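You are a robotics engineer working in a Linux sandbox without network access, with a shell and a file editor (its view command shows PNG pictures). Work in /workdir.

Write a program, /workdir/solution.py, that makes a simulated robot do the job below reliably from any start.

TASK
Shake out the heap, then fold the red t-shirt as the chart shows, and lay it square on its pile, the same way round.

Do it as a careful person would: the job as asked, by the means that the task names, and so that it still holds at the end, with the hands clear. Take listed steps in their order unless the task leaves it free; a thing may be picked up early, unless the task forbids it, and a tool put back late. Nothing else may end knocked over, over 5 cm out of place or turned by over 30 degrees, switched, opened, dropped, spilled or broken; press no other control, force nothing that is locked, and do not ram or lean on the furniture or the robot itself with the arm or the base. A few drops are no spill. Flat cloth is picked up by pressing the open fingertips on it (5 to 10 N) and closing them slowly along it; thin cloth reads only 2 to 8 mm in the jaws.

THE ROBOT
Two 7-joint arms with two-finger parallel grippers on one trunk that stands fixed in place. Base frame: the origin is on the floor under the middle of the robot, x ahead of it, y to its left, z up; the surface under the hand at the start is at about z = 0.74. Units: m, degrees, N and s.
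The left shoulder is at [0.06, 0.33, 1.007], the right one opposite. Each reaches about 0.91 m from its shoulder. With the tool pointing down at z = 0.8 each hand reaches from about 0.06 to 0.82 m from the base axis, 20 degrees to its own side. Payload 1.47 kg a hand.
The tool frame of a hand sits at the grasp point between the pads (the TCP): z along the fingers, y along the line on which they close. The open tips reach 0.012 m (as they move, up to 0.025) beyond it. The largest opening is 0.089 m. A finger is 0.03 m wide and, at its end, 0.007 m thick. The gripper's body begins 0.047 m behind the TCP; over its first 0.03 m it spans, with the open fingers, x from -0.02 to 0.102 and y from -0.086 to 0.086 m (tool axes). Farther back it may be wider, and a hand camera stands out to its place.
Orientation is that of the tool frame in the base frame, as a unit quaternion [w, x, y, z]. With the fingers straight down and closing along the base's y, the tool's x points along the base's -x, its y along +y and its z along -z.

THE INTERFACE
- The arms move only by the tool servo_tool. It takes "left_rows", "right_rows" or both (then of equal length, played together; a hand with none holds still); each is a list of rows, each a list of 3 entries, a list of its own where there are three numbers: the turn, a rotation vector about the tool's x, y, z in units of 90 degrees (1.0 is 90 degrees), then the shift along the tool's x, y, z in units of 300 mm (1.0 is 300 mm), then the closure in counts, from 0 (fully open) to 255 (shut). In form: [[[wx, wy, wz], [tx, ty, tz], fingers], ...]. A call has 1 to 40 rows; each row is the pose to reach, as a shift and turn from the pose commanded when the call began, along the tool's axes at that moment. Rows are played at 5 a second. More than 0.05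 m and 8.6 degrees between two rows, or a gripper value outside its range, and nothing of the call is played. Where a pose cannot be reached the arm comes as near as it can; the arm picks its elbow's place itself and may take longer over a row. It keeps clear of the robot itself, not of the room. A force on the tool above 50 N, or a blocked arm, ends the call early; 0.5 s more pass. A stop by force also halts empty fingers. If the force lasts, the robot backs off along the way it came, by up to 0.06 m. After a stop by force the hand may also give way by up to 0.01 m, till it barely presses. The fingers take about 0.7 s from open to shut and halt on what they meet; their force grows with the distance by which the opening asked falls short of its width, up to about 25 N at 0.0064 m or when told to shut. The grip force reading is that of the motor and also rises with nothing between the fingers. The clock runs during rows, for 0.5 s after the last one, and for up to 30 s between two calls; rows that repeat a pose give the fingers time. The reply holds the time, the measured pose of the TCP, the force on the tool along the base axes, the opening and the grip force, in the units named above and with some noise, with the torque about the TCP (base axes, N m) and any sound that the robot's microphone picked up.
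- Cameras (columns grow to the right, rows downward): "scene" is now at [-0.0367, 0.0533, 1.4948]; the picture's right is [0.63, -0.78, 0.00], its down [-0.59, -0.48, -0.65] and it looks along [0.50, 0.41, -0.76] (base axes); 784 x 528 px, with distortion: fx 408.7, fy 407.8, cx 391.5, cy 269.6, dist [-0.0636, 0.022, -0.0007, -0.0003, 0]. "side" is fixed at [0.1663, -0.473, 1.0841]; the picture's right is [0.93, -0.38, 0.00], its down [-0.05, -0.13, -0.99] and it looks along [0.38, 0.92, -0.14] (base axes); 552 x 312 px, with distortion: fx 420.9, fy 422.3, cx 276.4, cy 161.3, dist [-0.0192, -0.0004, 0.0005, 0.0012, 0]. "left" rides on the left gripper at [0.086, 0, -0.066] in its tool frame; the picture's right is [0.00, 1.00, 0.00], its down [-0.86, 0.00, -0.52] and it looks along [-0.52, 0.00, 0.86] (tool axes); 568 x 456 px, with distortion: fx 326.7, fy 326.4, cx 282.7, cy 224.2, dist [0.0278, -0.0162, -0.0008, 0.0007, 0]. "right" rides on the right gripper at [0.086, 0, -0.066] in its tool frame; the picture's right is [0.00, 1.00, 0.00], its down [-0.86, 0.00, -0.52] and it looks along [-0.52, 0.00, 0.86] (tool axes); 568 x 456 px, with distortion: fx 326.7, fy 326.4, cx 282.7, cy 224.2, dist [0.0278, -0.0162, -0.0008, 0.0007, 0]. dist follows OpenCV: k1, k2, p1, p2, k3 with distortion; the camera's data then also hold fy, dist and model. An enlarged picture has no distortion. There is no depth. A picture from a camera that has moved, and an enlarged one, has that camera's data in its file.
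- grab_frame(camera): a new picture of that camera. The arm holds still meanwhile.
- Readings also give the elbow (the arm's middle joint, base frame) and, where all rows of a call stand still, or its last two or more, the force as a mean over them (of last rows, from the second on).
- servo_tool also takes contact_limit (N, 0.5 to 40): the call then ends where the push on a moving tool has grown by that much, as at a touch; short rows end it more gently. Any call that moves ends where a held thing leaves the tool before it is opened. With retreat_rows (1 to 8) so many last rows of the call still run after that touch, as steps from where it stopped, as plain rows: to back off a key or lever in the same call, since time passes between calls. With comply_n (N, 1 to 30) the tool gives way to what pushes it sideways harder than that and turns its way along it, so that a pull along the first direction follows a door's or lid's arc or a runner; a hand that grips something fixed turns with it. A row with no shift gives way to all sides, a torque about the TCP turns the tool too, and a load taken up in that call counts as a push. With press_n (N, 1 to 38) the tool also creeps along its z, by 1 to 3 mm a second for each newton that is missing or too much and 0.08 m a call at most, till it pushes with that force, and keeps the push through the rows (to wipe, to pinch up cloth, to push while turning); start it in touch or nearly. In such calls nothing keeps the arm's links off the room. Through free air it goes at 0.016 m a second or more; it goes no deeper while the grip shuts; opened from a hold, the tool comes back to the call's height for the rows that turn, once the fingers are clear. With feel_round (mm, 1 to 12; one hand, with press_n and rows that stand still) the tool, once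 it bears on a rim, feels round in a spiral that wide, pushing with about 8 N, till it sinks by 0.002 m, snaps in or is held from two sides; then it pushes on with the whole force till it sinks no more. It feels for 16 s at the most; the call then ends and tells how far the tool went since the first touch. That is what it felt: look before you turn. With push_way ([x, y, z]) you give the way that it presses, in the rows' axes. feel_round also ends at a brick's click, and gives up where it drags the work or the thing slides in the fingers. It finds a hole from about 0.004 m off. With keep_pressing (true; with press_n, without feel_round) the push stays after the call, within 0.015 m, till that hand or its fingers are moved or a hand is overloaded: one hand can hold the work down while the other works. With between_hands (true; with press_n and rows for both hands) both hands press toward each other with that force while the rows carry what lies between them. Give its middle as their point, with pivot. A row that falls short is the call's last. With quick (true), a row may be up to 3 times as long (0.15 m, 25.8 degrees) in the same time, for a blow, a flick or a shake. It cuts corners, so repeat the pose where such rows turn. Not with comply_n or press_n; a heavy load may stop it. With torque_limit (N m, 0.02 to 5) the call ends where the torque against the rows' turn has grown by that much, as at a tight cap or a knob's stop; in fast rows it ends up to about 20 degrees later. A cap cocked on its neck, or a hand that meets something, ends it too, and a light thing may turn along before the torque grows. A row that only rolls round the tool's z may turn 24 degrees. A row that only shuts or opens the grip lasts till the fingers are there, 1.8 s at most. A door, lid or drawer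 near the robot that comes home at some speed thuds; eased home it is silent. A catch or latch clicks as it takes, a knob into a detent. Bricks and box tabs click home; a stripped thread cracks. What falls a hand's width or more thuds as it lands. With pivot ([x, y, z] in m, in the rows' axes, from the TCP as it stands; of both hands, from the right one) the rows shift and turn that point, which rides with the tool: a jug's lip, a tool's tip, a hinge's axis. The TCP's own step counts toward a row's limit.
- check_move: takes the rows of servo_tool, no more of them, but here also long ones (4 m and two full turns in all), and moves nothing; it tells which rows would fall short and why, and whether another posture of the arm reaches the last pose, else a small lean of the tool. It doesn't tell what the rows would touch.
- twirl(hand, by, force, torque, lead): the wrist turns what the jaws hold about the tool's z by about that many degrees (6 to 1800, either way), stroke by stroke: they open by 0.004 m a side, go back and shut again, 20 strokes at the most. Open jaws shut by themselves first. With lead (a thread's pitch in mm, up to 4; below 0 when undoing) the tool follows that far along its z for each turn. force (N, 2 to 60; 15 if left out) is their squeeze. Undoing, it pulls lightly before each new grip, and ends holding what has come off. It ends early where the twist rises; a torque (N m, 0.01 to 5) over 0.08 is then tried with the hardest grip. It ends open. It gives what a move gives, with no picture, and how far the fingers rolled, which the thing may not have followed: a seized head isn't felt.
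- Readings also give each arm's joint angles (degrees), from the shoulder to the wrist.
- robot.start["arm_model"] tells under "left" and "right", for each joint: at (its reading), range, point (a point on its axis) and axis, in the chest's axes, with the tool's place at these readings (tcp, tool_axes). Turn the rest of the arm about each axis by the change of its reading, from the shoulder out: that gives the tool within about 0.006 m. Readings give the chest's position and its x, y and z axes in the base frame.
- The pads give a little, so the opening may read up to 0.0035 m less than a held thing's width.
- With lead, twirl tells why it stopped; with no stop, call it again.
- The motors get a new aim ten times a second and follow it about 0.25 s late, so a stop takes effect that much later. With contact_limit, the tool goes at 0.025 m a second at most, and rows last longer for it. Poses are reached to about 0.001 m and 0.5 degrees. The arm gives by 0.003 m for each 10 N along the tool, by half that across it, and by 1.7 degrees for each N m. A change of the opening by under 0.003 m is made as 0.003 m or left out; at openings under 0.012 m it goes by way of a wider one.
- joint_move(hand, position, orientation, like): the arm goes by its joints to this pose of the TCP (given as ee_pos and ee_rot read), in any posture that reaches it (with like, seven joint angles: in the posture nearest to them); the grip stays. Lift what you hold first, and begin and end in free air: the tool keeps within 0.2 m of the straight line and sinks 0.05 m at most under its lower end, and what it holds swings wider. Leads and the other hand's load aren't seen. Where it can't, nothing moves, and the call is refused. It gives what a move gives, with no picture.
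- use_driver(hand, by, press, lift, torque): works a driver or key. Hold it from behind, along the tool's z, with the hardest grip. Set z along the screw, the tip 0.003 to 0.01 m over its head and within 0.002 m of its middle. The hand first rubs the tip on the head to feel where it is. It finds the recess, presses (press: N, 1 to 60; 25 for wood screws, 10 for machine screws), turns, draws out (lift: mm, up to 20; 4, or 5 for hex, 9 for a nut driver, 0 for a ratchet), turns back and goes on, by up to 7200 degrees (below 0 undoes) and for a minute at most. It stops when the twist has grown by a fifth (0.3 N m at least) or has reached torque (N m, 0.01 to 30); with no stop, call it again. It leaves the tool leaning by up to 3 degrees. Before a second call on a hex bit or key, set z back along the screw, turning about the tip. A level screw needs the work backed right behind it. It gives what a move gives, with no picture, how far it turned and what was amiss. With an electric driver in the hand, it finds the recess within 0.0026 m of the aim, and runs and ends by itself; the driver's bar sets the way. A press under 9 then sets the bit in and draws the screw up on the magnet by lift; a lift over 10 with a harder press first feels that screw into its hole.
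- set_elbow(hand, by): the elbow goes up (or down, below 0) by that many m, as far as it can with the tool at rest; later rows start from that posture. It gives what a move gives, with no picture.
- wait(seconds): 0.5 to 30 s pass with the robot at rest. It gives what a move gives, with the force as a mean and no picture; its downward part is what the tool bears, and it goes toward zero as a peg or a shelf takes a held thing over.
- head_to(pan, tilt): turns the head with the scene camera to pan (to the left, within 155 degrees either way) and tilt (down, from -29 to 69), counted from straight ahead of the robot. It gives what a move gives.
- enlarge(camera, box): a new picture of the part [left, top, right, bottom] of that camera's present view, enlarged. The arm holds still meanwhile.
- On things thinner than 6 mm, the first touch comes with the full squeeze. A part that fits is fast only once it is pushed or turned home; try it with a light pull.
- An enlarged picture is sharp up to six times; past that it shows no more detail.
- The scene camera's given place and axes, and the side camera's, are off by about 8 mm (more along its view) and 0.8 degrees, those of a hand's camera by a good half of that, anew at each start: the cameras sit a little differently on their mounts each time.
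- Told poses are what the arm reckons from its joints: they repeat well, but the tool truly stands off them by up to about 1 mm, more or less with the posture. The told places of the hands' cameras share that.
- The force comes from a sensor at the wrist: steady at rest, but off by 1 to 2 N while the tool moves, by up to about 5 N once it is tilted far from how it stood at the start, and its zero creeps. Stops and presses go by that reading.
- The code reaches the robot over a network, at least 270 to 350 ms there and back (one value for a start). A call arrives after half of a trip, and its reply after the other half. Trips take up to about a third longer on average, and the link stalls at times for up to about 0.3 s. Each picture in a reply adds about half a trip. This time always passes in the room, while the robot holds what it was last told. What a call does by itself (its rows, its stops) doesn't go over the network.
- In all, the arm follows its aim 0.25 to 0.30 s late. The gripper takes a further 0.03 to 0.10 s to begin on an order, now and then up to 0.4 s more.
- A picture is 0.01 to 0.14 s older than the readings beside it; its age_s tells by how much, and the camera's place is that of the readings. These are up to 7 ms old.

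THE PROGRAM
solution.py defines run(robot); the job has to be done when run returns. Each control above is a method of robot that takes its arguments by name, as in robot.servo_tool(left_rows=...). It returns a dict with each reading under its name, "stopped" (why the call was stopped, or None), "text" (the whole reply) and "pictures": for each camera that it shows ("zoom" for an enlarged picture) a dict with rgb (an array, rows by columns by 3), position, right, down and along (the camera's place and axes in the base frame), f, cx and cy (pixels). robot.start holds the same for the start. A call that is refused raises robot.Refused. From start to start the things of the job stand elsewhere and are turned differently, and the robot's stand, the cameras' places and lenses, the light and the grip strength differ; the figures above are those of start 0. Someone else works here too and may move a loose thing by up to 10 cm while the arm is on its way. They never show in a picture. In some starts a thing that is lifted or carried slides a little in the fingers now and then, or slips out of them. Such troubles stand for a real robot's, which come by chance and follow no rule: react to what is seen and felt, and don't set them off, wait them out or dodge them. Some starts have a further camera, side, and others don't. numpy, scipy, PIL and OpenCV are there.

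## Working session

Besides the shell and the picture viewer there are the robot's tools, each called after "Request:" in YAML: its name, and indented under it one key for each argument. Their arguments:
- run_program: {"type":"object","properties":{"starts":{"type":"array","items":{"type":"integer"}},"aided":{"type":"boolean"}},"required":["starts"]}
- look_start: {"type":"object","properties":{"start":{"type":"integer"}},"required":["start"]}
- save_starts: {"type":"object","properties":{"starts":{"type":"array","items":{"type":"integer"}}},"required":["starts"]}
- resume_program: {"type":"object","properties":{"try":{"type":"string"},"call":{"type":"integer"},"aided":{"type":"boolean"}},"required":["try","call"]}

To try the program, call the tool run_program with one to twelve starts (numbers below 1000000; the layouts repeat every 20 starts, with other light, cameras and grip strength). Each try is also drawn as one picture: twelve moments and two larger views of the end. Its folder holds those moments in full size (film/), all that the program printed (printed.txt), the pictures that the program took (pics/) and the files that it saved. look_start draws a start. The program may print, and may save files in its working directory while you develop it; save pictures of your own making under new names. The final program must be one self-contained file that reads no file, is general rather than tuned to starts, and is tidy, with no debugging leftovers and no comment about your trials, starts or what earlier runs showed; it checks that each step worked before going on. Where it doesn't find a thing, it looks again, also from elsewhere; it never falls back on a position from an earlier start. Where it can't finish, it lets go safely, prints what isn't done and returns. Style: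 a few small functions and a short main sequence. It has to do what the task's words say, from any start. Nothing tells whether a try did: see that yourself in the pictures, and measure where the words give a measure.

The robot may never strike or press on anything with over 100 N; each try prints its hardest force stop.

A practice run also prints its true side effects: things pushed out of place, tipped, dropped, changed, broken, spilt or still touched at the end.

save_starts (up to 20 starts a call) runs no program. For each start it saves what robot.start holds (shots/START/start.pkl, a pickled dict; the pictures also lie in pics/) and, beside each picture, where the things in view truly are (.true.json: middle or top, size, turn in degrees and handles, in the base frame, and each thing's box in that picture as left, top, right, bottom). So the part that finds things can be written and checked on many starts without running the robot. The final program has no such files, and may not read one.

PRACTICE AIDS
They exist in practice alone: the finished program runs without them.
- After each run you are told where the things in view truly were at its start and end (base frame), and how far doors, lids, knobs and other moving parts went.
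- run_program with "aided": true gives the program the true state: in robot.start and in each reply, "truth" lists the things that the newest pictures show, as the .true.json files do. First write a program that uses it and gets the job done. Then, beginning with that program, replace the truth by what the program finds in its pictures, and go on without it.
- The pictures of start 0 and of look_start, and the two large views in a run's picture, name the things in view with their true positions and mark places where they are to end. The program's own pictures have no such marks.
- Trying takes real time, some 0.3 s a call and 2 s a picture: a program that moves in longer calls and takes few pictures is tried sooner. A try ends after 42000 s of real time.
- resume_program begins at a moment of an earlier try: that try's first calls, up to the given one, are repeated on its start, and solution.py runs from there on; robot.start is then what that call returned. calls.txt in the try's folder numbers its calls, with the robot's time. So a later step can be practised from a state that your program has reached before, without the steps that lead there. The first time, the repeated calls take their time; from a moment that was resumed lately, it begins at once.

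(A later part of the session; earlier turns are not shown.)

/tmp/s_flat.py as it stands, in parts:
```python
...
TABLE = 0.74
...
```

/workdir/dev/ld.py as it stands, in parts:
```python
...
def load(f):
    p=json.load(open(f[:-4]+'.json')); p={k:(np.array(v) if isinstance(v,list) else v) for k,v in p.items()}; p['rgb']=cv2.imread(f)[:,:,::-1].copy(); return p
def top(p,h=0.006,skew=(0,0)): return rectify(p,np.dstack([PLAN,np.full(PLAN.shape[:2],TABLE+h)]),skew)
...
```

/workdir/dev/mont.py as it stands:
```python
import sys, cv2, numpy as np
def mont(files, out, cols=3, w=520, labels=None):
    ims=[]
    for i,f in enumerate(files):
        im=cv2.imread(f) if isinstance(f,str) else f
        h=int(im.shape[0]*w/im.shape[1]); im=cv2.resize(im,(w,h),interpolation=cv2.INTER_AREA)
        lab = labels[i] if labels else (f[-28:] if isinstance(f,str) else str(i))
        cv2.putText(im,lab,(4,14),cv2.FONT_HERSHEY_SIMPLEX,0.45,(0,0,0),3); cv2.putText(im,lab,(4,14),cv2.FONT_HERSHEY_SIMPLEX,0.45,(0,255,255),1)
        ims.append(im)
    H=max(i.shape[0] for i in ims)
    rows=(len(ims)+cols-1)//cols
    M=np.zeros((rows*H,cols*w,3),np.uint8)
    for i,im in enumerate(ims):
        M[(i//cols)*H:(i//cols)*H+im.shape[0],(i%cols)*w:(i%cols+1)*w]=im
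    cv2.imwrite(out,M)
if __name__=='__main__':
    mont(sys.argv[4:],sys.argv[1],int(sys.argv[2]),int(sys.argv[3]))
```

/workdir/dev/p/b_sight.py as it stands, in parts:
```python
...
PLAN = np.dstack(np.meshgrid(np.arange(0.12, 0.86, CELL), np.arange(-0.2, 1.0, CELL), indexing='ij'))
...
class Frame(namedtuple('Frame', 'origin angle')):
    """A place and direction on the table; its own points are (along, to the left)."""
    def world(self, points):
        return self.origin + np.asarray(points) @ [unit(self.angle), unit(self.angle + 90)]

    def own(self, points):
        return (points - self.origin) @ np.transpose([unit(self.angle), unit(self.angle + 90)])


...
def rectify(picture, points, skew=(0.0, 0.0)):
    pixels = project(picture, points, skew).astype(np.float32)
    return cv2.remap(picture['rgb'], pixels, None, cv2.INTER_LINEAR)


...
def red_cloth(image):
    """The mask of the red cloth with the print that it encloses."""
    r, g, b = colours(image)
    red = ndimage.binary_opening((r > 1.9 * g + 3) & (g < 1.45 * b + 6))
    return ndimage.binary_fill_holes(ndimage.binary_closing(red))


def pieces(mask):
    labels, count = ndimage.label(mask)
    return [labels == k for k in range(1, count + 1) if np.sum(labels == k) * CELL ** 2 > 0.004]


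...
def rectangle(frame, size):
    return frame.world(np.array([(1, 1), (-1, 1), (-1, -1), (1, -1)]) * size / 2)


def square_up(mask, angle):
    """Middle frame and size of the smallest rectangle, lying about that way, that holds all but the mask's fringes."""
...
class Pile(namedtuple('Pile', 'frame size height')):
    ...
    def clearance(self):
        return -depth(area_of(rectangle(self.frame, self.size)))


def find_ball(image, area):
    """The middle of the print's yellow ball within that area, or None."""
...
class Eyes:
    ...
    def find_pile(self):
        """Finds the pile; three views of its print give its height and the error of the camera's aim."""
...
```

View /workdir/dev/m1.png

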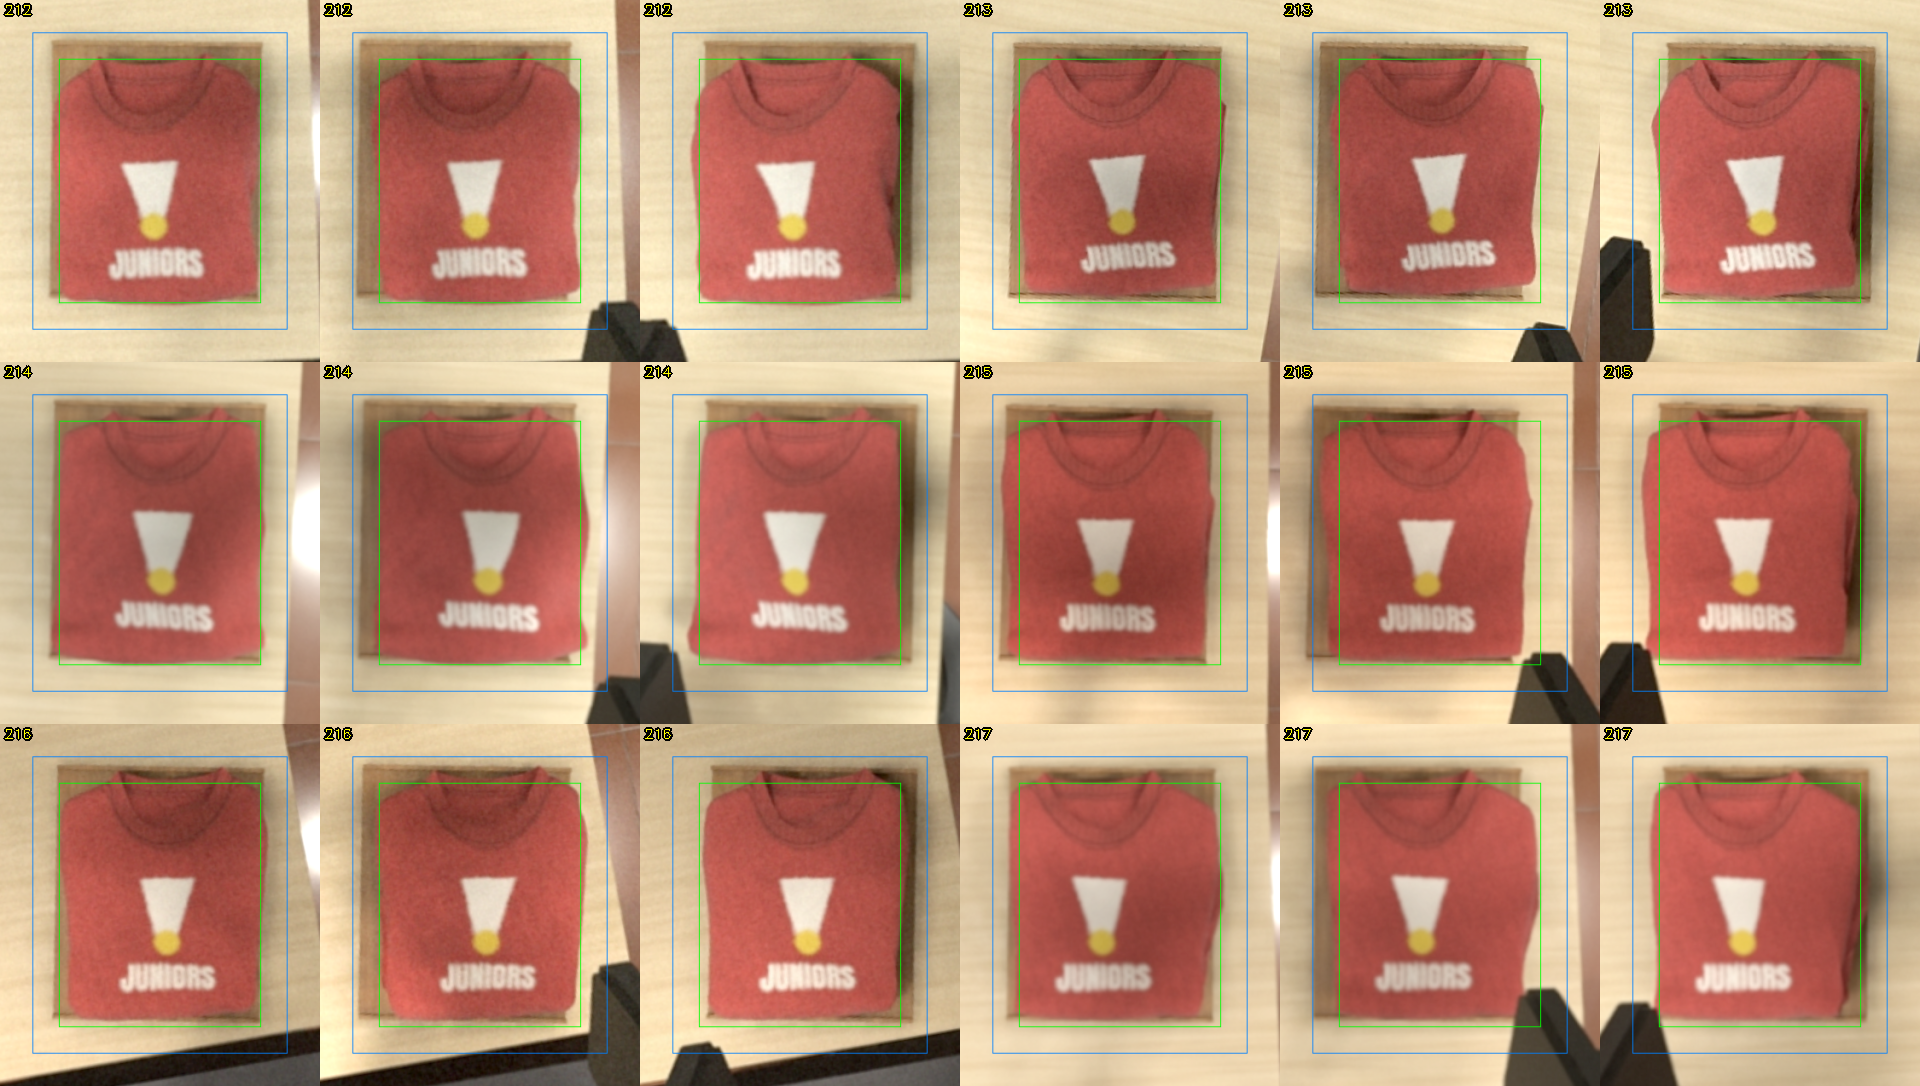

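View /workdir/dev/m2.png

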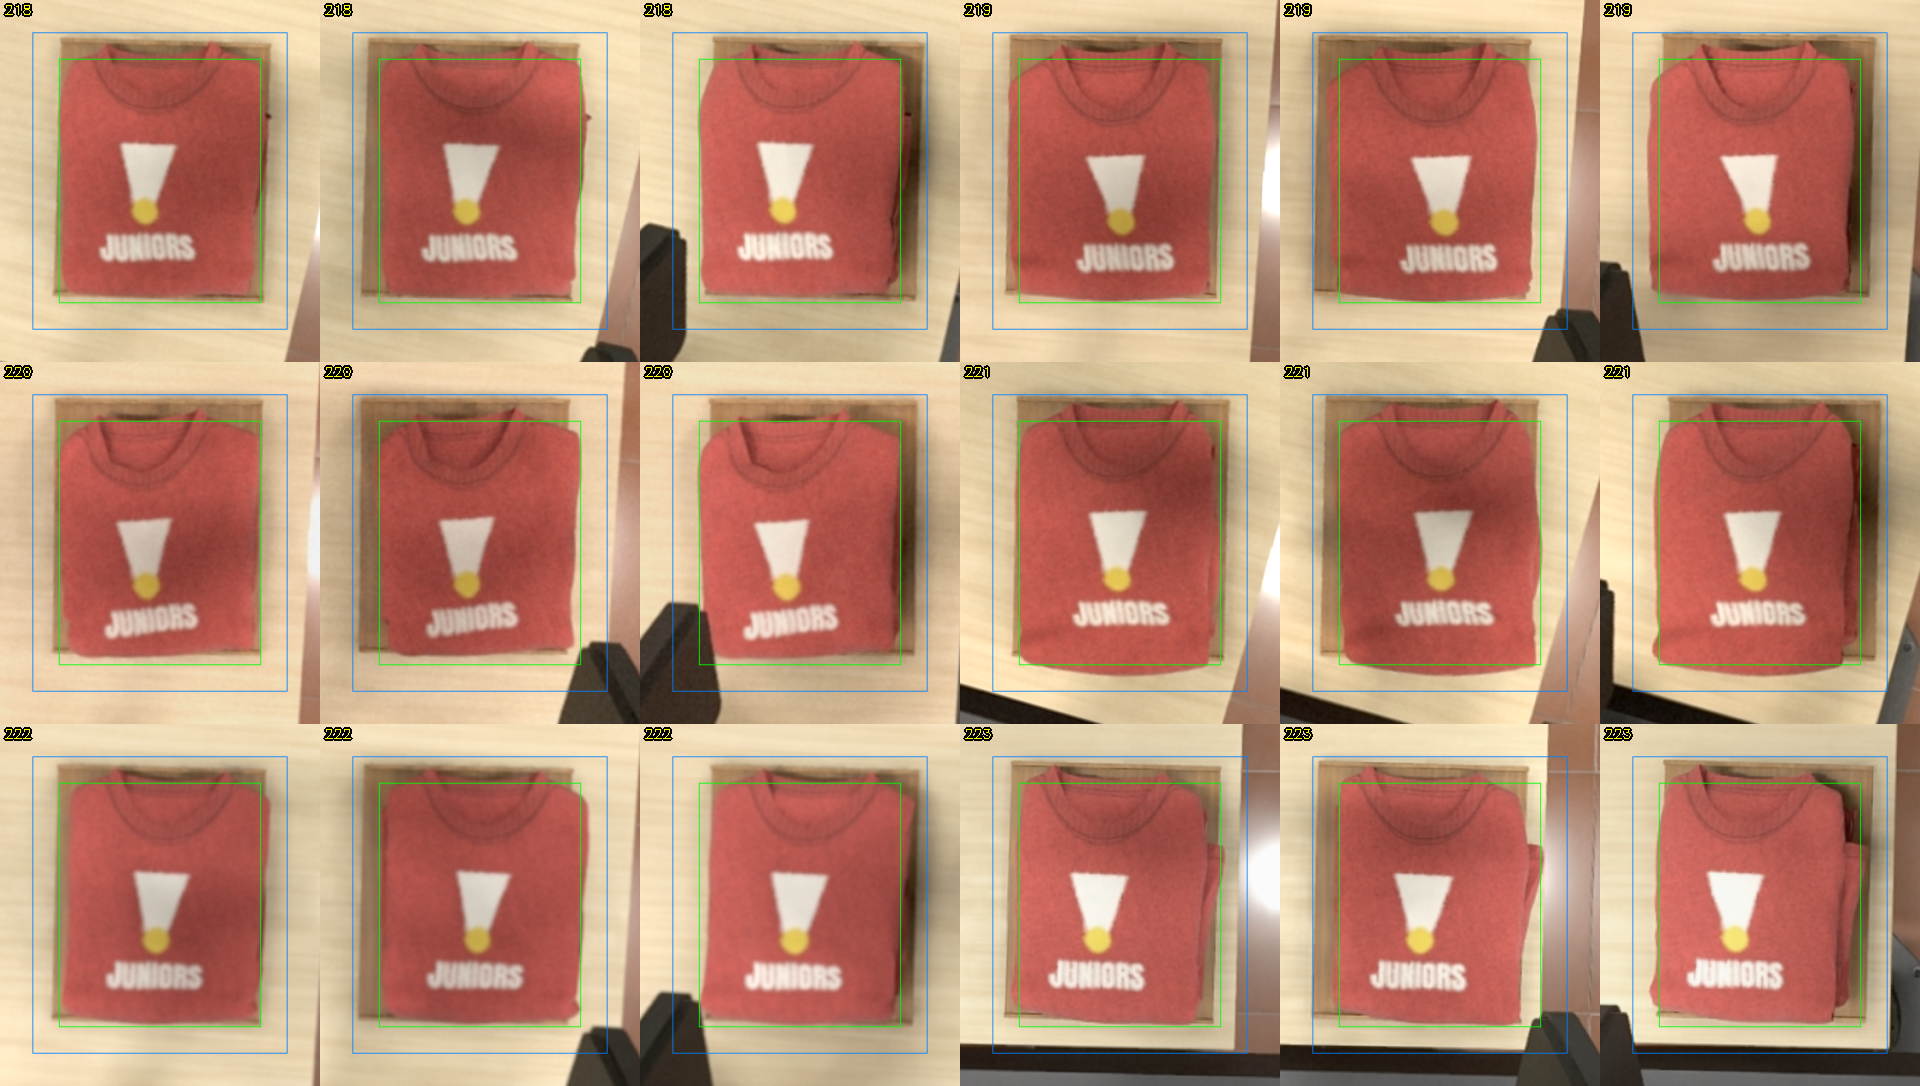

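```bash
cd /workdir; cat dev/sc.py; python3 dev/sc.py 022 2>&1 | head -40; python3 dev/sc.py 018 2>&1 | head -40; ls shots | head -30; python3 -c "
import json,glob
f=sorted(glob.glob('shots/*/pics/*scene.true.json')+glob.glob('shots/*/*scene.true.json'))[0]; print(f); print(json.dumps(json.load(open(f)))[:2500])"
```

```text
"""sc.py runs: silhouette measures of the laid shirt from the first picture over the pile (program's own pile frame and skew)."""
import sys,re; sys.path.insert(0,'/workdir/dev')
from st import *
def fl(s): return [float(x) for x in re.findall(r'-?\d+\.?\d*(?:e-?\d+)?',s.replace('float64',''))]
for run in sys.argv[1:]:
  for d in sorted(glob.glob(f'runs/{run}_start*'),key=lambda d:int(d.split('start')[1])):
    txt=open(d+'/log.txt').read(); s=d[5:].replace('_start',' ')
    if 'STEP end' not in txt or 'SLIP' in txt or 'STEP tangle' in txt: continue
    S=steps(d); k=min(i for i,(n,f) in enumerate(S) if n=='end+0'); pre=txt[:txt.index('STEP end')]; post=txt[txt.index('STEP end'):]
    p=fl(re.findall(r'^pile.*',pre,re.M)[-1]); F=Frame(np.array(p[:2]),p[2])
    im=top(load(S[k][1]),p[5]+0.02,p[6:8]); m=max(pieces(red_cloth(im)),key=lambda q:(q&area_of(rectangle(F,FOLDED))).sum())
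    o=F.own(PLAN[m]); e=np.percentile(o,[0.1,99.9],axis=0); r=np.percentile(o,[2,98],axis=0); c=r.mean(0); h=(r[1]-r[0])/0.96/2
    ball=find_ball(im,m); t=re.search(r'truth \[\[.*top (\S+)',post); sl=re.findall(r'lack body (\S+) sleeves (\S+) cover (\S+)',pre)[-1]
    print(s,'lack',*sl,'| size',(2000*h).round(),'off',(c*1000).round(),'max L/R',round(e[1,1]*1000),round(-e[0,1]*1000),'out L/R',round((e[1,1]-c[1]-h[1])*1000),round((c[1]-h[1]-e[0,1])*1000),'ball',None if ball is None else (F.own(ball)*1000).round(),'top',round((float(t[1])-0.79)*1000), 'h',round(p[5]*1000))
022 73 lack 0.011 0.057 0.938 | size [209. 188.] off [-1. -1.] max L/R 99 97 out L/R 6 1 ball [-42.  -3.] top 37 h 40
022 75 lack 0.017 0.028 0.964 | size [229. 190.] off [2. 0.] max L/R 97 99 out L/R 2 4 ball [-40.  -5.] top 35 h 47
022 78 lack 0.008 0.039 0.958 | size [227. 180.] off [ 2. -3.] max L/R 90 95 out L/R 2 3 ball [-39.   3.] top 39 h 49
022 94 lack 0.004 0.037 0.976 | size [228. 184.] off [4. 2.] max L/R 96 93 out L/R 2 3 ball [-38.  14.] top 34 h 42
022 201 lack 0.008 0.029 0.981 | size [206. 181.] off [-4.  0.] max L/R 96 96 out L/R 6 6 ball [-36.   6.] top 46 h 40
022 202 lack 0.006 0.05 0.943 | size [227. 179.] off [2. 4.] max L/R 96 88 out L/R 2 3 ball [-43.  11.] top 38 h 44
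022 203 lack 0.006 0.018 0.983 | size [219. 190.] off [6. 3.] max L/R 98 96 out L/R 0 4 ball [-33. -11.] top 44 h 33
022 206 lack 0.01 0.024 0.976 | size [224. 189.] off [2. 0.] max L/R 98 99 out L/R 3 5 ball [-41.  -6.] top 35 h 43
022 207 lack 0.01 0.025 0.976 | size [234. 198.] off [-9.  2.] max L/R 107 101 out L/R 5 4 ball [-51.  18.] top 41 h 54
022 208 lack 0.005 0.02 0.988 | size [226. 189.] off [0. 0.] max L/R 98 99 out L/R 3 5 ball [-41. -24.] top 42 h 39
022 209 lack 0.015 0.05 0.945 | size [228. 190.] off [ 4. -4.] max L/R 94 101 out L/R 3 3 ball [-35. -14.] top 37 h 46
022 210 lack 0.014 0.021 0.972 | size [233. 193.] off [ 7. -2.] max L/R 100 105 out L/R 6 7 ball [-35. -11.] top 39 h 41
018 1000 lack 0.007 0.031 0.975 | size [219. 188.] off [1. 4.] max L/R 101 92 out L/R 4 2 ball [-43.  20.] top 35 h 44
018 1001 lack 0.006 0.039 0.965 | size [242. 196.] off [-3. -3.] max L/R 96 111 out L/R 1 10 ball [-28.  15.] top 42 h 49
018 1002 lack 0.009 0.02 0.984 | size [228. 191.] off [3. 2.] max L/R 99 96 out L/R 2 2 ball [-34.   3.] top 35 h 36
018 1005 lack 0.004 0.048 0.966 | size [247. 189.] off [-2. -4.] max L/R 94 101 out L/R 3 3 ball [-30.  -5.] top 46 h 40
018 1007 lack 0.006 0.02 0.991 | size [228. 198.] off [ 1. -0.] max L/R 101 103 out L/R 2 4 ball [-39.  18.] top 32 h 39
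018 1009 lack 0.002 0.038 0.957 | size [247. 193.] off [-10.  -1.] max L/R 97 101 out L/R 2 3 ball [-45.  12.] top 41 h 48
018 1011 lack 0.005 0.017 0.986 | size [231. 188.] off [1. 2.] max L/R 97 100 out L/R 1 9 ball [-35.   6.] top 34 h 39
018 1014 lack 0.012 0.05 0.958 | size [250. 187.] off [ 1. -1.] max L/R 96 96 out L/R 4 2 ball [-34.  -7.] top 35 h 42
018 1016 lack 0.005 0.034 0.972 | size [254. 194.] off [-2.  0.] max L/R 102 102 out L/R 5 6 ball [-24.  10.] top 50 h 41
018 1018 lack 0.007 0.022 0.986 | size [230. 195.] off [4. 3.] max L/R 104 100 out L/R 3 5 ball [-36.  10.] top 33 h 45
018 1020 lack 0.011 0.05 0.935 | size [223. 186.] off [6. 1.] max L/R 96 93 out L/R 2 1 ball [-33.   4.] top 37 h 34
018 1027 lack 0.019 0.05 0.928 | size [227. 191.] off [3. 0.] max L/R 97 100 out L/R 1 5 ball [-34.   1.] top 37 h 38
0
1
10
11
12
13
14
15
16
17
18
19
2
3
4
5
6
7
8
9
shots/0/pics/000_scene.true.json
{"time_s": 0.0, "things": [{"name": "red t-shirt", "centre": [0.443, 0.434, 0.772], "corners": [[0.342, 0.485, 0.744], [0.491, 0.317, 0.748], [0.541, 0.39, 0.742], [0.372, 0.534, 0.744]], "top_z": 0.851, "own_corners": [[0.364, 0.43, 0.741], [0.436, 0.439, 0.741], [0.492, 0.336, 0.741], [0.388, 0.511, 0.741]], "lies_open": 0.2, "neck": [0.527, 0.412, 0.745], "box": [349, 236, 452, 307]}, {"name": "folded red t-shirt", "centre": [0.465, 0.06, 0.779], "size": [0.189, 0.229, 0.021], "yaw": -86.0, "tilt": 0, "foot_top_z": [0.769, 0.79], "box": [492, 302, 610, 418]}, {"name": "folded red t-shirt", "centre": [0.477, 0.066, 0.758], "size": [0.189, 0.229, 0.021], "yaw": -89.0, "tilt": 0, "foot_top_z": [0.746, 0.77], "box": [488, 306, 569, 418]}, {"name": "shirt board", "centre": [0.47, 0.065, 0.746], "size": [0.22, 0.27, 0.012], "yaw": -87.0, "tilt": 0, "foot_top_z": [0.74, 0.752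], "box": [467, 289, 621, 444]}]}
```

```bash
cd /workdir; cat dev/seq2.py; cat dev/ld.py; ls runs/023_start221/pics | tail -40; tail -50 runs/023_start221/calls.txt | cut -c1-160
```

```text
"""seq2.py run out starts: pictures from the flat shirt on, one row a try."""
import sys; sys.path.insert(0,'/workdir/dev')
from ld import *
ims=[];labs=[]; N=9
for s in sys.argv[3:]:
    fs=sorted(glob.glob(f'/workdir/runs/{sys.argv[1]}_start{s}/pics/*_left.png'))[5:]
    fs=fs[:-7]+[fs[-4]]
    fs=fs[-N:]
    row=[]
    for f in fs:
        im=show(top(load(f)))[50:345,120:400]; im=np.clip(255*(im/np.percentile(im,97))**0.75*0.95,0,255).astype(np.uint8); row.append(im)
    ims+=[row[0]*0]*(N-len(row))+row; labs+=['']*(N-len(row))+[s+' '+os.path.basename(f)[:3] for f in fs]
mont(ims,sys.argv[2],N,220,labs)
"""Loads the dev program's functions and real pictures."""
import sys, json, glob, os; sys.path.insert(0,'/workdir/dev')
from mont import mont
_d=os.getcwd(); os.chdir('/tmp')
exec(''.join(open(f'/workdir/dev/p/{f}.py').read() for f in ('a_motion','b_sight','c_job','z_dev','v'))); os.chdir(_d)
def load(f):
    p=json.load(open(f[:-4]+'.json')); p={k:(np.array(v) if isinstance(v,list) else v) for k,v in p.items()}; p['rgb']=cv2.imread(f)[:,:,::-1].copy(); return p
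def top(p,h=0.006,skew=(0,0)): return rectify(p,np.dstack([PLAN,np.full(PLAN.shape[:2],TABLE+h)]),skew)
def show(im): return np.ascontiguousarray(im[::-1,::-1,::-1])
000_right.json
000_right.png
000_scene.json
000_scene.png
000_side.json
000_side.png
005_left.json
005_left.png
007_left.json
007_left.png
010_left.json
010_left.png
013_left.json
013_left.png
035_left.json
035_left.png
051_left.json
051_left.png
063_left.json
063_left.png
073_left.json
073_left.png
085_left.json
085_left.png
096_left.json
096_left.png
107_left.json
107_left.png
109_left.json
109_left.png
112_left.json
112_left.png
114_left.json
114_left.png
137_left.json
137_left.png
139_left.json
139_left.png
142_left.json
142_left.png
64 140.1 s servo_tool
65 140.5 s grab_frame
66 143.9 s servo_tool
67 145.4 s servo_tool
68 146.7 s servo_tool
69 148.0 s servo_tool
70 149.7 s servo_tool
71 152.1 s servo_tool
72 155.2 s servo_tool
73 157.5 s servo_tool
74 157.9 s grab_frame
75 161.7 s servo_tool
76 163.0 s servo_tool
77 164.4 s servo_tool
78 165.9 s servo_tool
79 167.6 s servo_tool
80 172.0 s servo_tool
81 174.9 s servo_tool
82 177.4 s servo_tool
83 177.8 s grab_frame
84 180.3 s servo_tool
85 180.8 s grab_frame
86 183.9 s servo_tool
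87 184.3 s grab_frame
88 186.8 s servo_tool
89 187.2 s grab_frame
90 190.8 s servo_tool
91 192.2 s servo_tool
92 193.6 s servo_tool
93 195.0 s servo_tool
94 196.3 s servo_tool
95 198.6 s servo_tool
96 201.7 s servo_tool
97 208.1 s servo_tool
98 211.4 s servo_tool
99 212.8 s servo_tool
100 214.1 s servo_tool
101 215.5 s servo_tool
102 216.8 s servo_tool
103 218.2 s servo_tool
104 219.5 s servo_tool
105 220.9 s servo_tool
106 222.2 s servo_tool
107 225.1 s servo_tool
108 227.6 s servo_tool
109 228.1 s grab_frame
110 230.0 s servo_tool
111 230.4 s grab_frame
112 232.8 s servo_tool
113 233.3 s grab_frame
```

```bash
cd /workdir; cat > dev/ln.py <<'E'
"""ln.py runs: packet length before the turn against the length on the pile."""
import sys; sys.path.insert(0,'/workdir/dev')
from ld import *
class E(Eyes):
    def __init__(s,fs): s.skew,s.pile,s.image,s.fs=(0.0,0.0),None,None,list(fs)
    def picture(s,view): return load(s.fs.pop(0))
for run in sys.argv[1:]:
  for d in sorted(glob.glob(f'runs/{run}_start*'),key=lambda d:int(d.split('start')[1])):
    s=int(d.split('start')[1]); fs=sorted(glob.glob(d+'/pics/*_left.png')); e=E(fs[-7:-4]); 
    try: e.find_pile()
    except Exception as x: print(s,'no pile',x); continue
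    def big(f,h): 
        return max([q for q in pieces(red_cloth(top(load(f),h,e.skew))&(e.pile.clearance()>0.04))],key=np.sum)
    st=big(fs[-8],0.005); Fs,ss=square_up(st,-16); pk=big(fs[-4],0.012); Fp,sp=square_up(pk,Fs.angle)
    os_=Fs.own(PLAN[st])[:,0]; op=Fs.own(PLAN[pk])[:,0]
    e.fs=fs[-3:]; im=top(load(fs[-3]),0.06,e.skew); on=e.pile.clearance()<0; m=max(pieces(red_cloth(im)),key=lambda q:(q&on).sum()); o=e.pile.frame.own(PLAN[m])[:,0]
    ball=find_ball(im,m); b=e.pile.frame.own(ball)[0]
    print(run,s,'strip',round(np.ptp(os_)*1000),'packet',round(np.ptp(op)*1000),(sp*1000).round(),'collar moved',round((op.min()-os_.min())*1000),'| pile h',round(e.pile.height*1000),'final',round(np.ptp(o)*1000),round(o.min()*1000),round(o.max()*1000),'ball to collar',round((o.max()-b)*1000),'ball to fold',round((b-o.min())*1000))
E
python3 dev/ln.py 023 019 018; python3 dev/seq2.py 023 dev/m1.png 221 223 212 219
```

```text
023 212 strip 440 packet 214 [207. 187.] collar moved 10 | pile h 48 final 234 -118 116 ball to collar 162 ball to fold 72
023 213 strip 436 packet 213 [203. 182.] collar moved 4 | pile h 37 final 232 -109 123 ball to collar 162 ball to fold 70
023 214 strip 441 packet 223 [209. 190.] collar moved 3 | pile h 51 final 241 -117 124 ball to collar 163 ball to fold 78
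023 215 strip 429 packet 217 [210. 177.] collar moved -1 | pile h 36 final 234 -109 125 ball to collar 163 ball to fold 71
023 216 strip 436 packet 218 [209. 170.] collar moved 5 | pile h 38 final 238 -110 127 ball to collar 164 ball to fold 73
023 217 strip 432 packet 217 [208. 181.] collar moved 2 | pile h 42 final 234 -110 124 ball to collar 161 ball to fold 73
023 218 strip 445 packet 222 [212. 180.] collar moved 11 | pile h 42 final 241 -112 129 ball to collar 161 ball to fold 81
023 219 strip 443 packet 217 [210. 184.] collar moved 6 | pile h 50 final 245 -119 125 ball to collar 170 ball to fold 75
023 220 strip 431 packet 219 [210. 179.] collar moved 11 | pile h 39 final 234 -115 119 ball to collar 166 ball to fold 68
023 221 strip 443 packet 231 [223. 177.] collar moved 2 | pile h 52 final 259 -132 127 ball to collar 168 ball to fold 91
023 222 strip 437 packet 220 [210. 179.] collar moved 11 | pile h 42 final 238 -113 125 ball to collar 161 ball to fold 78
023 223 strip 439 packet 220 [211. 172.] collar moved 6 | pile h 45 final 242 -117 125 ball to collar 164 ball to fold 78
019 200 strip 442 packet 220 [208. 178.] collar moved 3 | pile h 40 final 235 -113 122 ball to collar 165 ball to fold 70
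019 201 strip 435 packet 210 [202. 179.] collar moved 8 | pile h 41 final 232 -105 126 ball to collar 158 ball to fold 73
019 202 strip 443 packet 216 [204. 184.] collar moved 7 | pile h 44 final 234 -110 124 ball to collar 160 ball to fold 73
019 203 strip 434 packet 215 [204. 173.] collar moved 4 | pile h 29 final 228 -104 124 ball to collar 156 ball to fold 72
019 204 strip 448 packet 219 [208. 187.] collar moved 8 | pile h 47 final 246 -119 127 ball to collar 168 ball to fold 78
019 205 strip 444 packet 222 [210. 182.] collar moved 2 | pile h 40 final 239 -112 127 ball to collar 163 ball to fold 76
019 206 strip 439 packet 216 [206. 185.] collar moved 4 | pile h 43 final 236 -114 123 ball to collar 165 ball to fold 71
019 207 strip 439 packet 229 [216. 200.] collar moved 2 | pile h 55 final 254 -125 129 ball to collar 169 ball to fold 85
019 208 strip 436 packet 217 [209. 180.] collar moved 4 | pile h 37 final 237 -110 127 ball to collar 161 ball to fold 76
019 209 strip 441 packet 231 [218. 187.] collar moved -2 | pile h 47 final 251 -119 132 ball to collar 164 ball to fold 86
019 210 strip 440 packet 221 [209. 192.] collar moved 9 | pile h 41 final 238 -117 121 ball to collar 163 ball to fold 75
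019 211 strip 437 packet 214 [208. 183.] collar moved 15 | pile h 37 final 232 -105 127 ball to collar 156 ball to fold 76
018 1000 strip 440 packet 216 [206. 181.] collar moved 3 | pile h 45 final 234 -113 121 ball to collar 166 ball to fold 68
1001 no pile pop from empty list
018 1002 strip 436 packet 223 [210. 187.] collar moved 5 | pile h 36 final 237 -112 125 ball to collar 158 ball to fold 79
018 1005 strip 437 packet 240 [227. 175.] collar moved 1 | pile h 40 final 258 -129 129 ball to collar 158 ball to fold 100
018 1007 strip 439 packet 222 [211. 186.] collar moved 4 | pile h 41 final 240 -115 125 ball to collar 165 ball to fold 75
1009 no pile pop from empty list
018 1011 strip 437 packet 223 [213. 175.] collar moved 6 | pile h 36 final 244 -119 125 ball to collar 160 ball to fold 83
018 1014 strip 445 packet 237 [228. 177.] collar moved 4 | pile h 44 final 265 -128 137 ball to collar 171 ball to fold 94
018 1016 strip 443 packet 239 [229. 175.] collar moved 3 | pile h 40 final 266 -134 132 ball to collar 156 ball to fold 110
018 1018 strip 442 packet 216 [210. 185.] collar moved 11 | pile h 44 final 243 -114 129 ball to collar 165 ball to fold 78
018 1020 strip 432 packet 216 [205. 180.] collar moved 4 | pile h 36 final 231 -106 125 ball to collar 157 ball to fold 74
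018 1027 strip 437 packet 228 [213. 179.] collar moved 2 | pile h 38 final 237 -111 126 ball to collar 160 ball to fold 77
```

View /workdir/dev/m1.png

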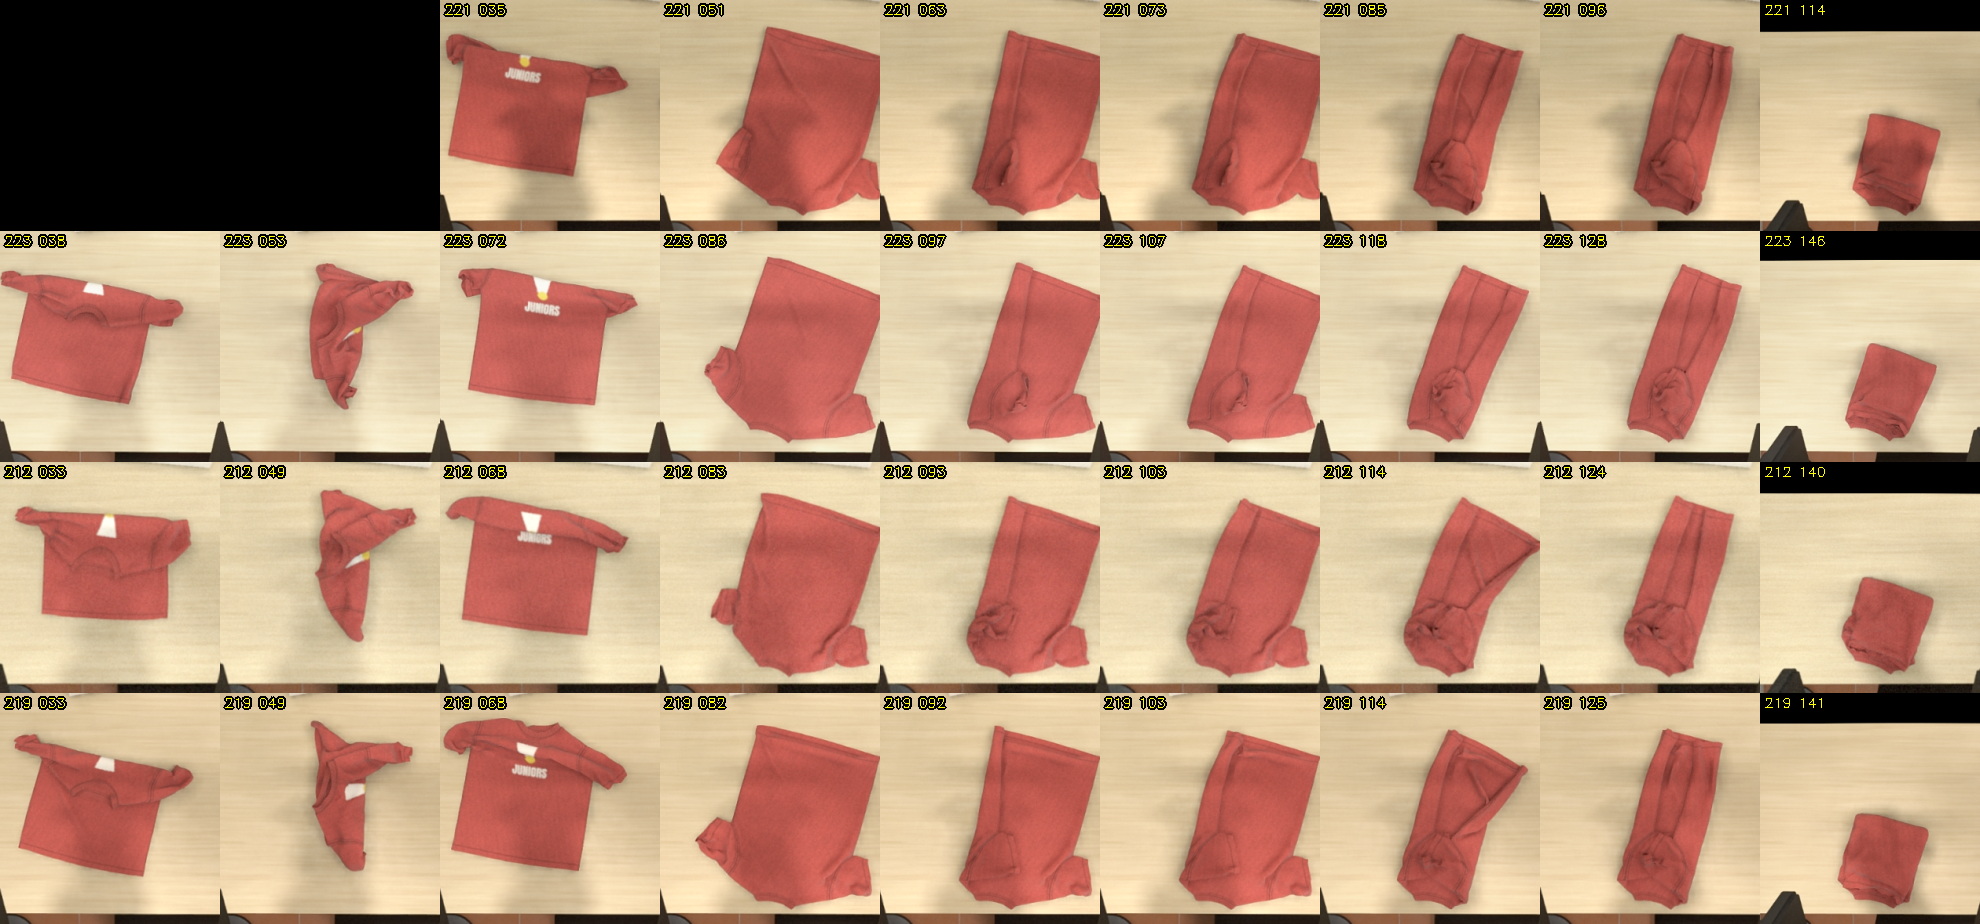

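```bash
cd /workdir; grep -n "goal = frame.world((collar" dev/old/p*/c_job.py | cut -c1-170; grep -n "fold_over(hold, goal, 0.1" dev/old/p*/c_job.py | cut -c1-170; cat > dev/pk.py <<'E'
"""pk.py out run:start ...: the strip and the packet in the strip's frame."""
import sys; sys.path.insert(0,'/workdir/dev')
from ld import *
def framed(f,fr,z,a=(0.25,-0.25),b=0.12,res=0.0009):
    G=np.dstack(np.meshgrid(np.arange(a[0],a[1],-res),np.arange(b,-b,-res),indexing='ij')); W=fr.world(G)
    im=rectify(load(f),np.dstack([W,np.full(W.shape[:2],TABLE+z)]))[:,:,::-1].copy(); g=im[:,:,2].astype(float); red=(im[:,:,2]>1.9*im[:,:,1].astype(float))
    lo,hi=np.percentile(g[red],[0.5,99.5]); v=np.clip((g-lo)/(hi-lo),0,1)*255; im[red]=np.dstack([v*0.7,v*0.7,v])[red]; return im
ims=[];labs=[]
for a in sys.argv[2:]:
    r,s=a.split(':'); fs=sorted(glob.glob(f'runs/{r}_start{s}/pics/*_left.png'))
    m=max(pieces(red_cloth(top(load(fs[-8])))&(PLAN[...,1]>0.25)),key=np.sum); F,_=square_up(m,-16)
    ims+=[framed(fs[-4],F,0.012,(0.05,-0.25),0.13,0.0007)]; labs+=[a]
mont(ims,sys.argv[1],5,372,labs)
E
python3 dev/pk.py dev/m1.png 023:221 018:1005 018:1014 018:1016 019:209 019:207 023:212 023:213 023:215 023:216 023:217 023:219 023:220 023:222 023:223
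python3 - <<'E'
import sys; sys.path.insert(0,'/workdir/dev')
from ld import *
T={212:(0.395,0.065,-92),213:(0.464,0.084,-80),214:(0.419,0.039,-87),221:(0.392,0.055,-74)}
def framed(f,fr,z,half=(0.16,0.14),res=0.0006):
    G=np.dstack(np.meshgrid(np.arange(half[0],-half[0],-res),np.arange(half[1],-half[1],-res),indexing='ij')); W=fr.world(G)
    im=rectify(load(f),np.dstack([W,np.full(W.shape[:2],TABLE+z)]))[:,:,::-1].copy(); im=np.clip(255*(im/np.percentile(im,97))**0.75*0.95,0,255).astype(np.uint8)
    px=lambda a,b:(int((half[1]-b)/res),int((half[0]-a)/res))
    cv2.rectangle(im,px(0.1145,0.0945),px(-0.1145,-0.0945),(0,255,0),1);cv2.rectangle(im,px(0.11,0.09),px(-0.11,-0.09),(255,0,0),1); return im
A=[];B=[]
for s,(x,y,t) in T.items():
    fs=sorted(glob.glob(f'runs/023_start{s}/pics/*_left.png')); F=Frame(np.array([x,y]),t+90)
    A.append(framed(fs[-5],F,0.044)); B.append(framed(fs[-3],F,0.056))
mont(A+B,'dev/m2.png',4,466,[str(s) for s in T]*2)
E
```

```text
dev/old/p10/c_job.py:422:    goal = frame.world((collar + 0.036 + STRIP_PINCH.depth, frame.own(hold.middle())[1]))
dev/old/p11/c_job.py:422:    goal = frame.world((collar + 0.036 + STRIP_PINCH.depth, frame.own(hold.middle())[1]))
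dev/old/p4/c_job.py:359:    goal = frame.world((collar + at + STRIP_PINCH.depth, frame.own(hold.middle())[1]))
dev/old/p4b/c_job.py:359:    goal = frame.world((collar + at + STRIP_PINCH.depth, frame.own(hold.middle())[1]))
dev/old/p5/c_job.py:373:    goal = frame.world((collar + 0.036 + STRIP_PINCH.depth, frame.own(hold.middle())[1]))
dev/old/p6/c_job.py:378:    goal = frame.world((collar + 0.036 + STRIP_PINCH.depth, frame.own(hold.middle())[1]))
dev/old/p7/c_job.py:378:    goal = frame.world((collar + 0.036 + STRIP_PINCH.depth, frame.own(hold.middle())[1]))
dev/old/p8/c_job.py:408:    goal = frame.world((collar + 0.036 + STRIP_PINCH.depth, frame.own(hold.middle())[1]))
dev/old/p9/c_job.py:423:        goal = frame.world((collar + 0.036 + STRIP_PINCH.depth, frame.own(hold.middle())[1]))  # DEV
dev/old/p9/c_job.py:426:    goal = frame.world((collar + 0.036 + STRIP_PINCH.depth, frame.own(hold.middle())[1]))
dev/old/p10/c_job.py:424:    fold_over(hold, goal, 0.14, 0.018, -0.02 * unit(frame.angle), 2 * frame.angle + 180 - hold.line)
dev/old/p11/c_job.py:424:    fold_over(hold, goal, 0.14, 0.018, -0.02 * unit(frame.angle), 2 * frame.angle + 180 - hold.line)
dev/old/p4/c_job.py:361:    fold_over(hold, goal, 0.14, height, -sweep * unit(frame.angle), 2 * frame.angle + 180 - hold.line)
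dev/old/p4b/c_job.py:361:    fold_over(hold, goal, 0.14, height, -sweep * unit(frame.angle), 2 * frame.angle + 180 - hold.line)
dev/old/p5/c_job.py:375:    fold_over(hold, goal, 0.14, 0.018, -0.02 * unit(frame.angle), 2 * frame.angle + 180 - hold.line)
dev/old/p6/c_job.py:380:    fold_over(hold, goal, 0.14, 0.018, -0.02 * unit(frame.angle), 2 * frame.angle + 180 - hold.line)
dev/old/p7/c_job.py:380:    fold_over(hold, goal, 0.14, 0.018, -0.02 * unit(frame.angle), 2 * frame.angle + 180 - hold.line)
dev/old/p8/c_job.py:410:    fold_over(hold, goal, 0.14, 0.018, -0.02 * unit(frame.angle), 2 * frame.angle + 180 - hold.line)
dev/old/p9/c_job.py:424:        return fold_over(hold, goal, 0.14, 0.018, -0.02 * unit(frame.angle), hold.line)  # DEV
dev/old/p9/c_job.py:428:    fold_over(hold, goal, 0.14, 0.018, -0.02 * unit(frame.angle), 2 * frame.angle + 180 - hold.line)
```

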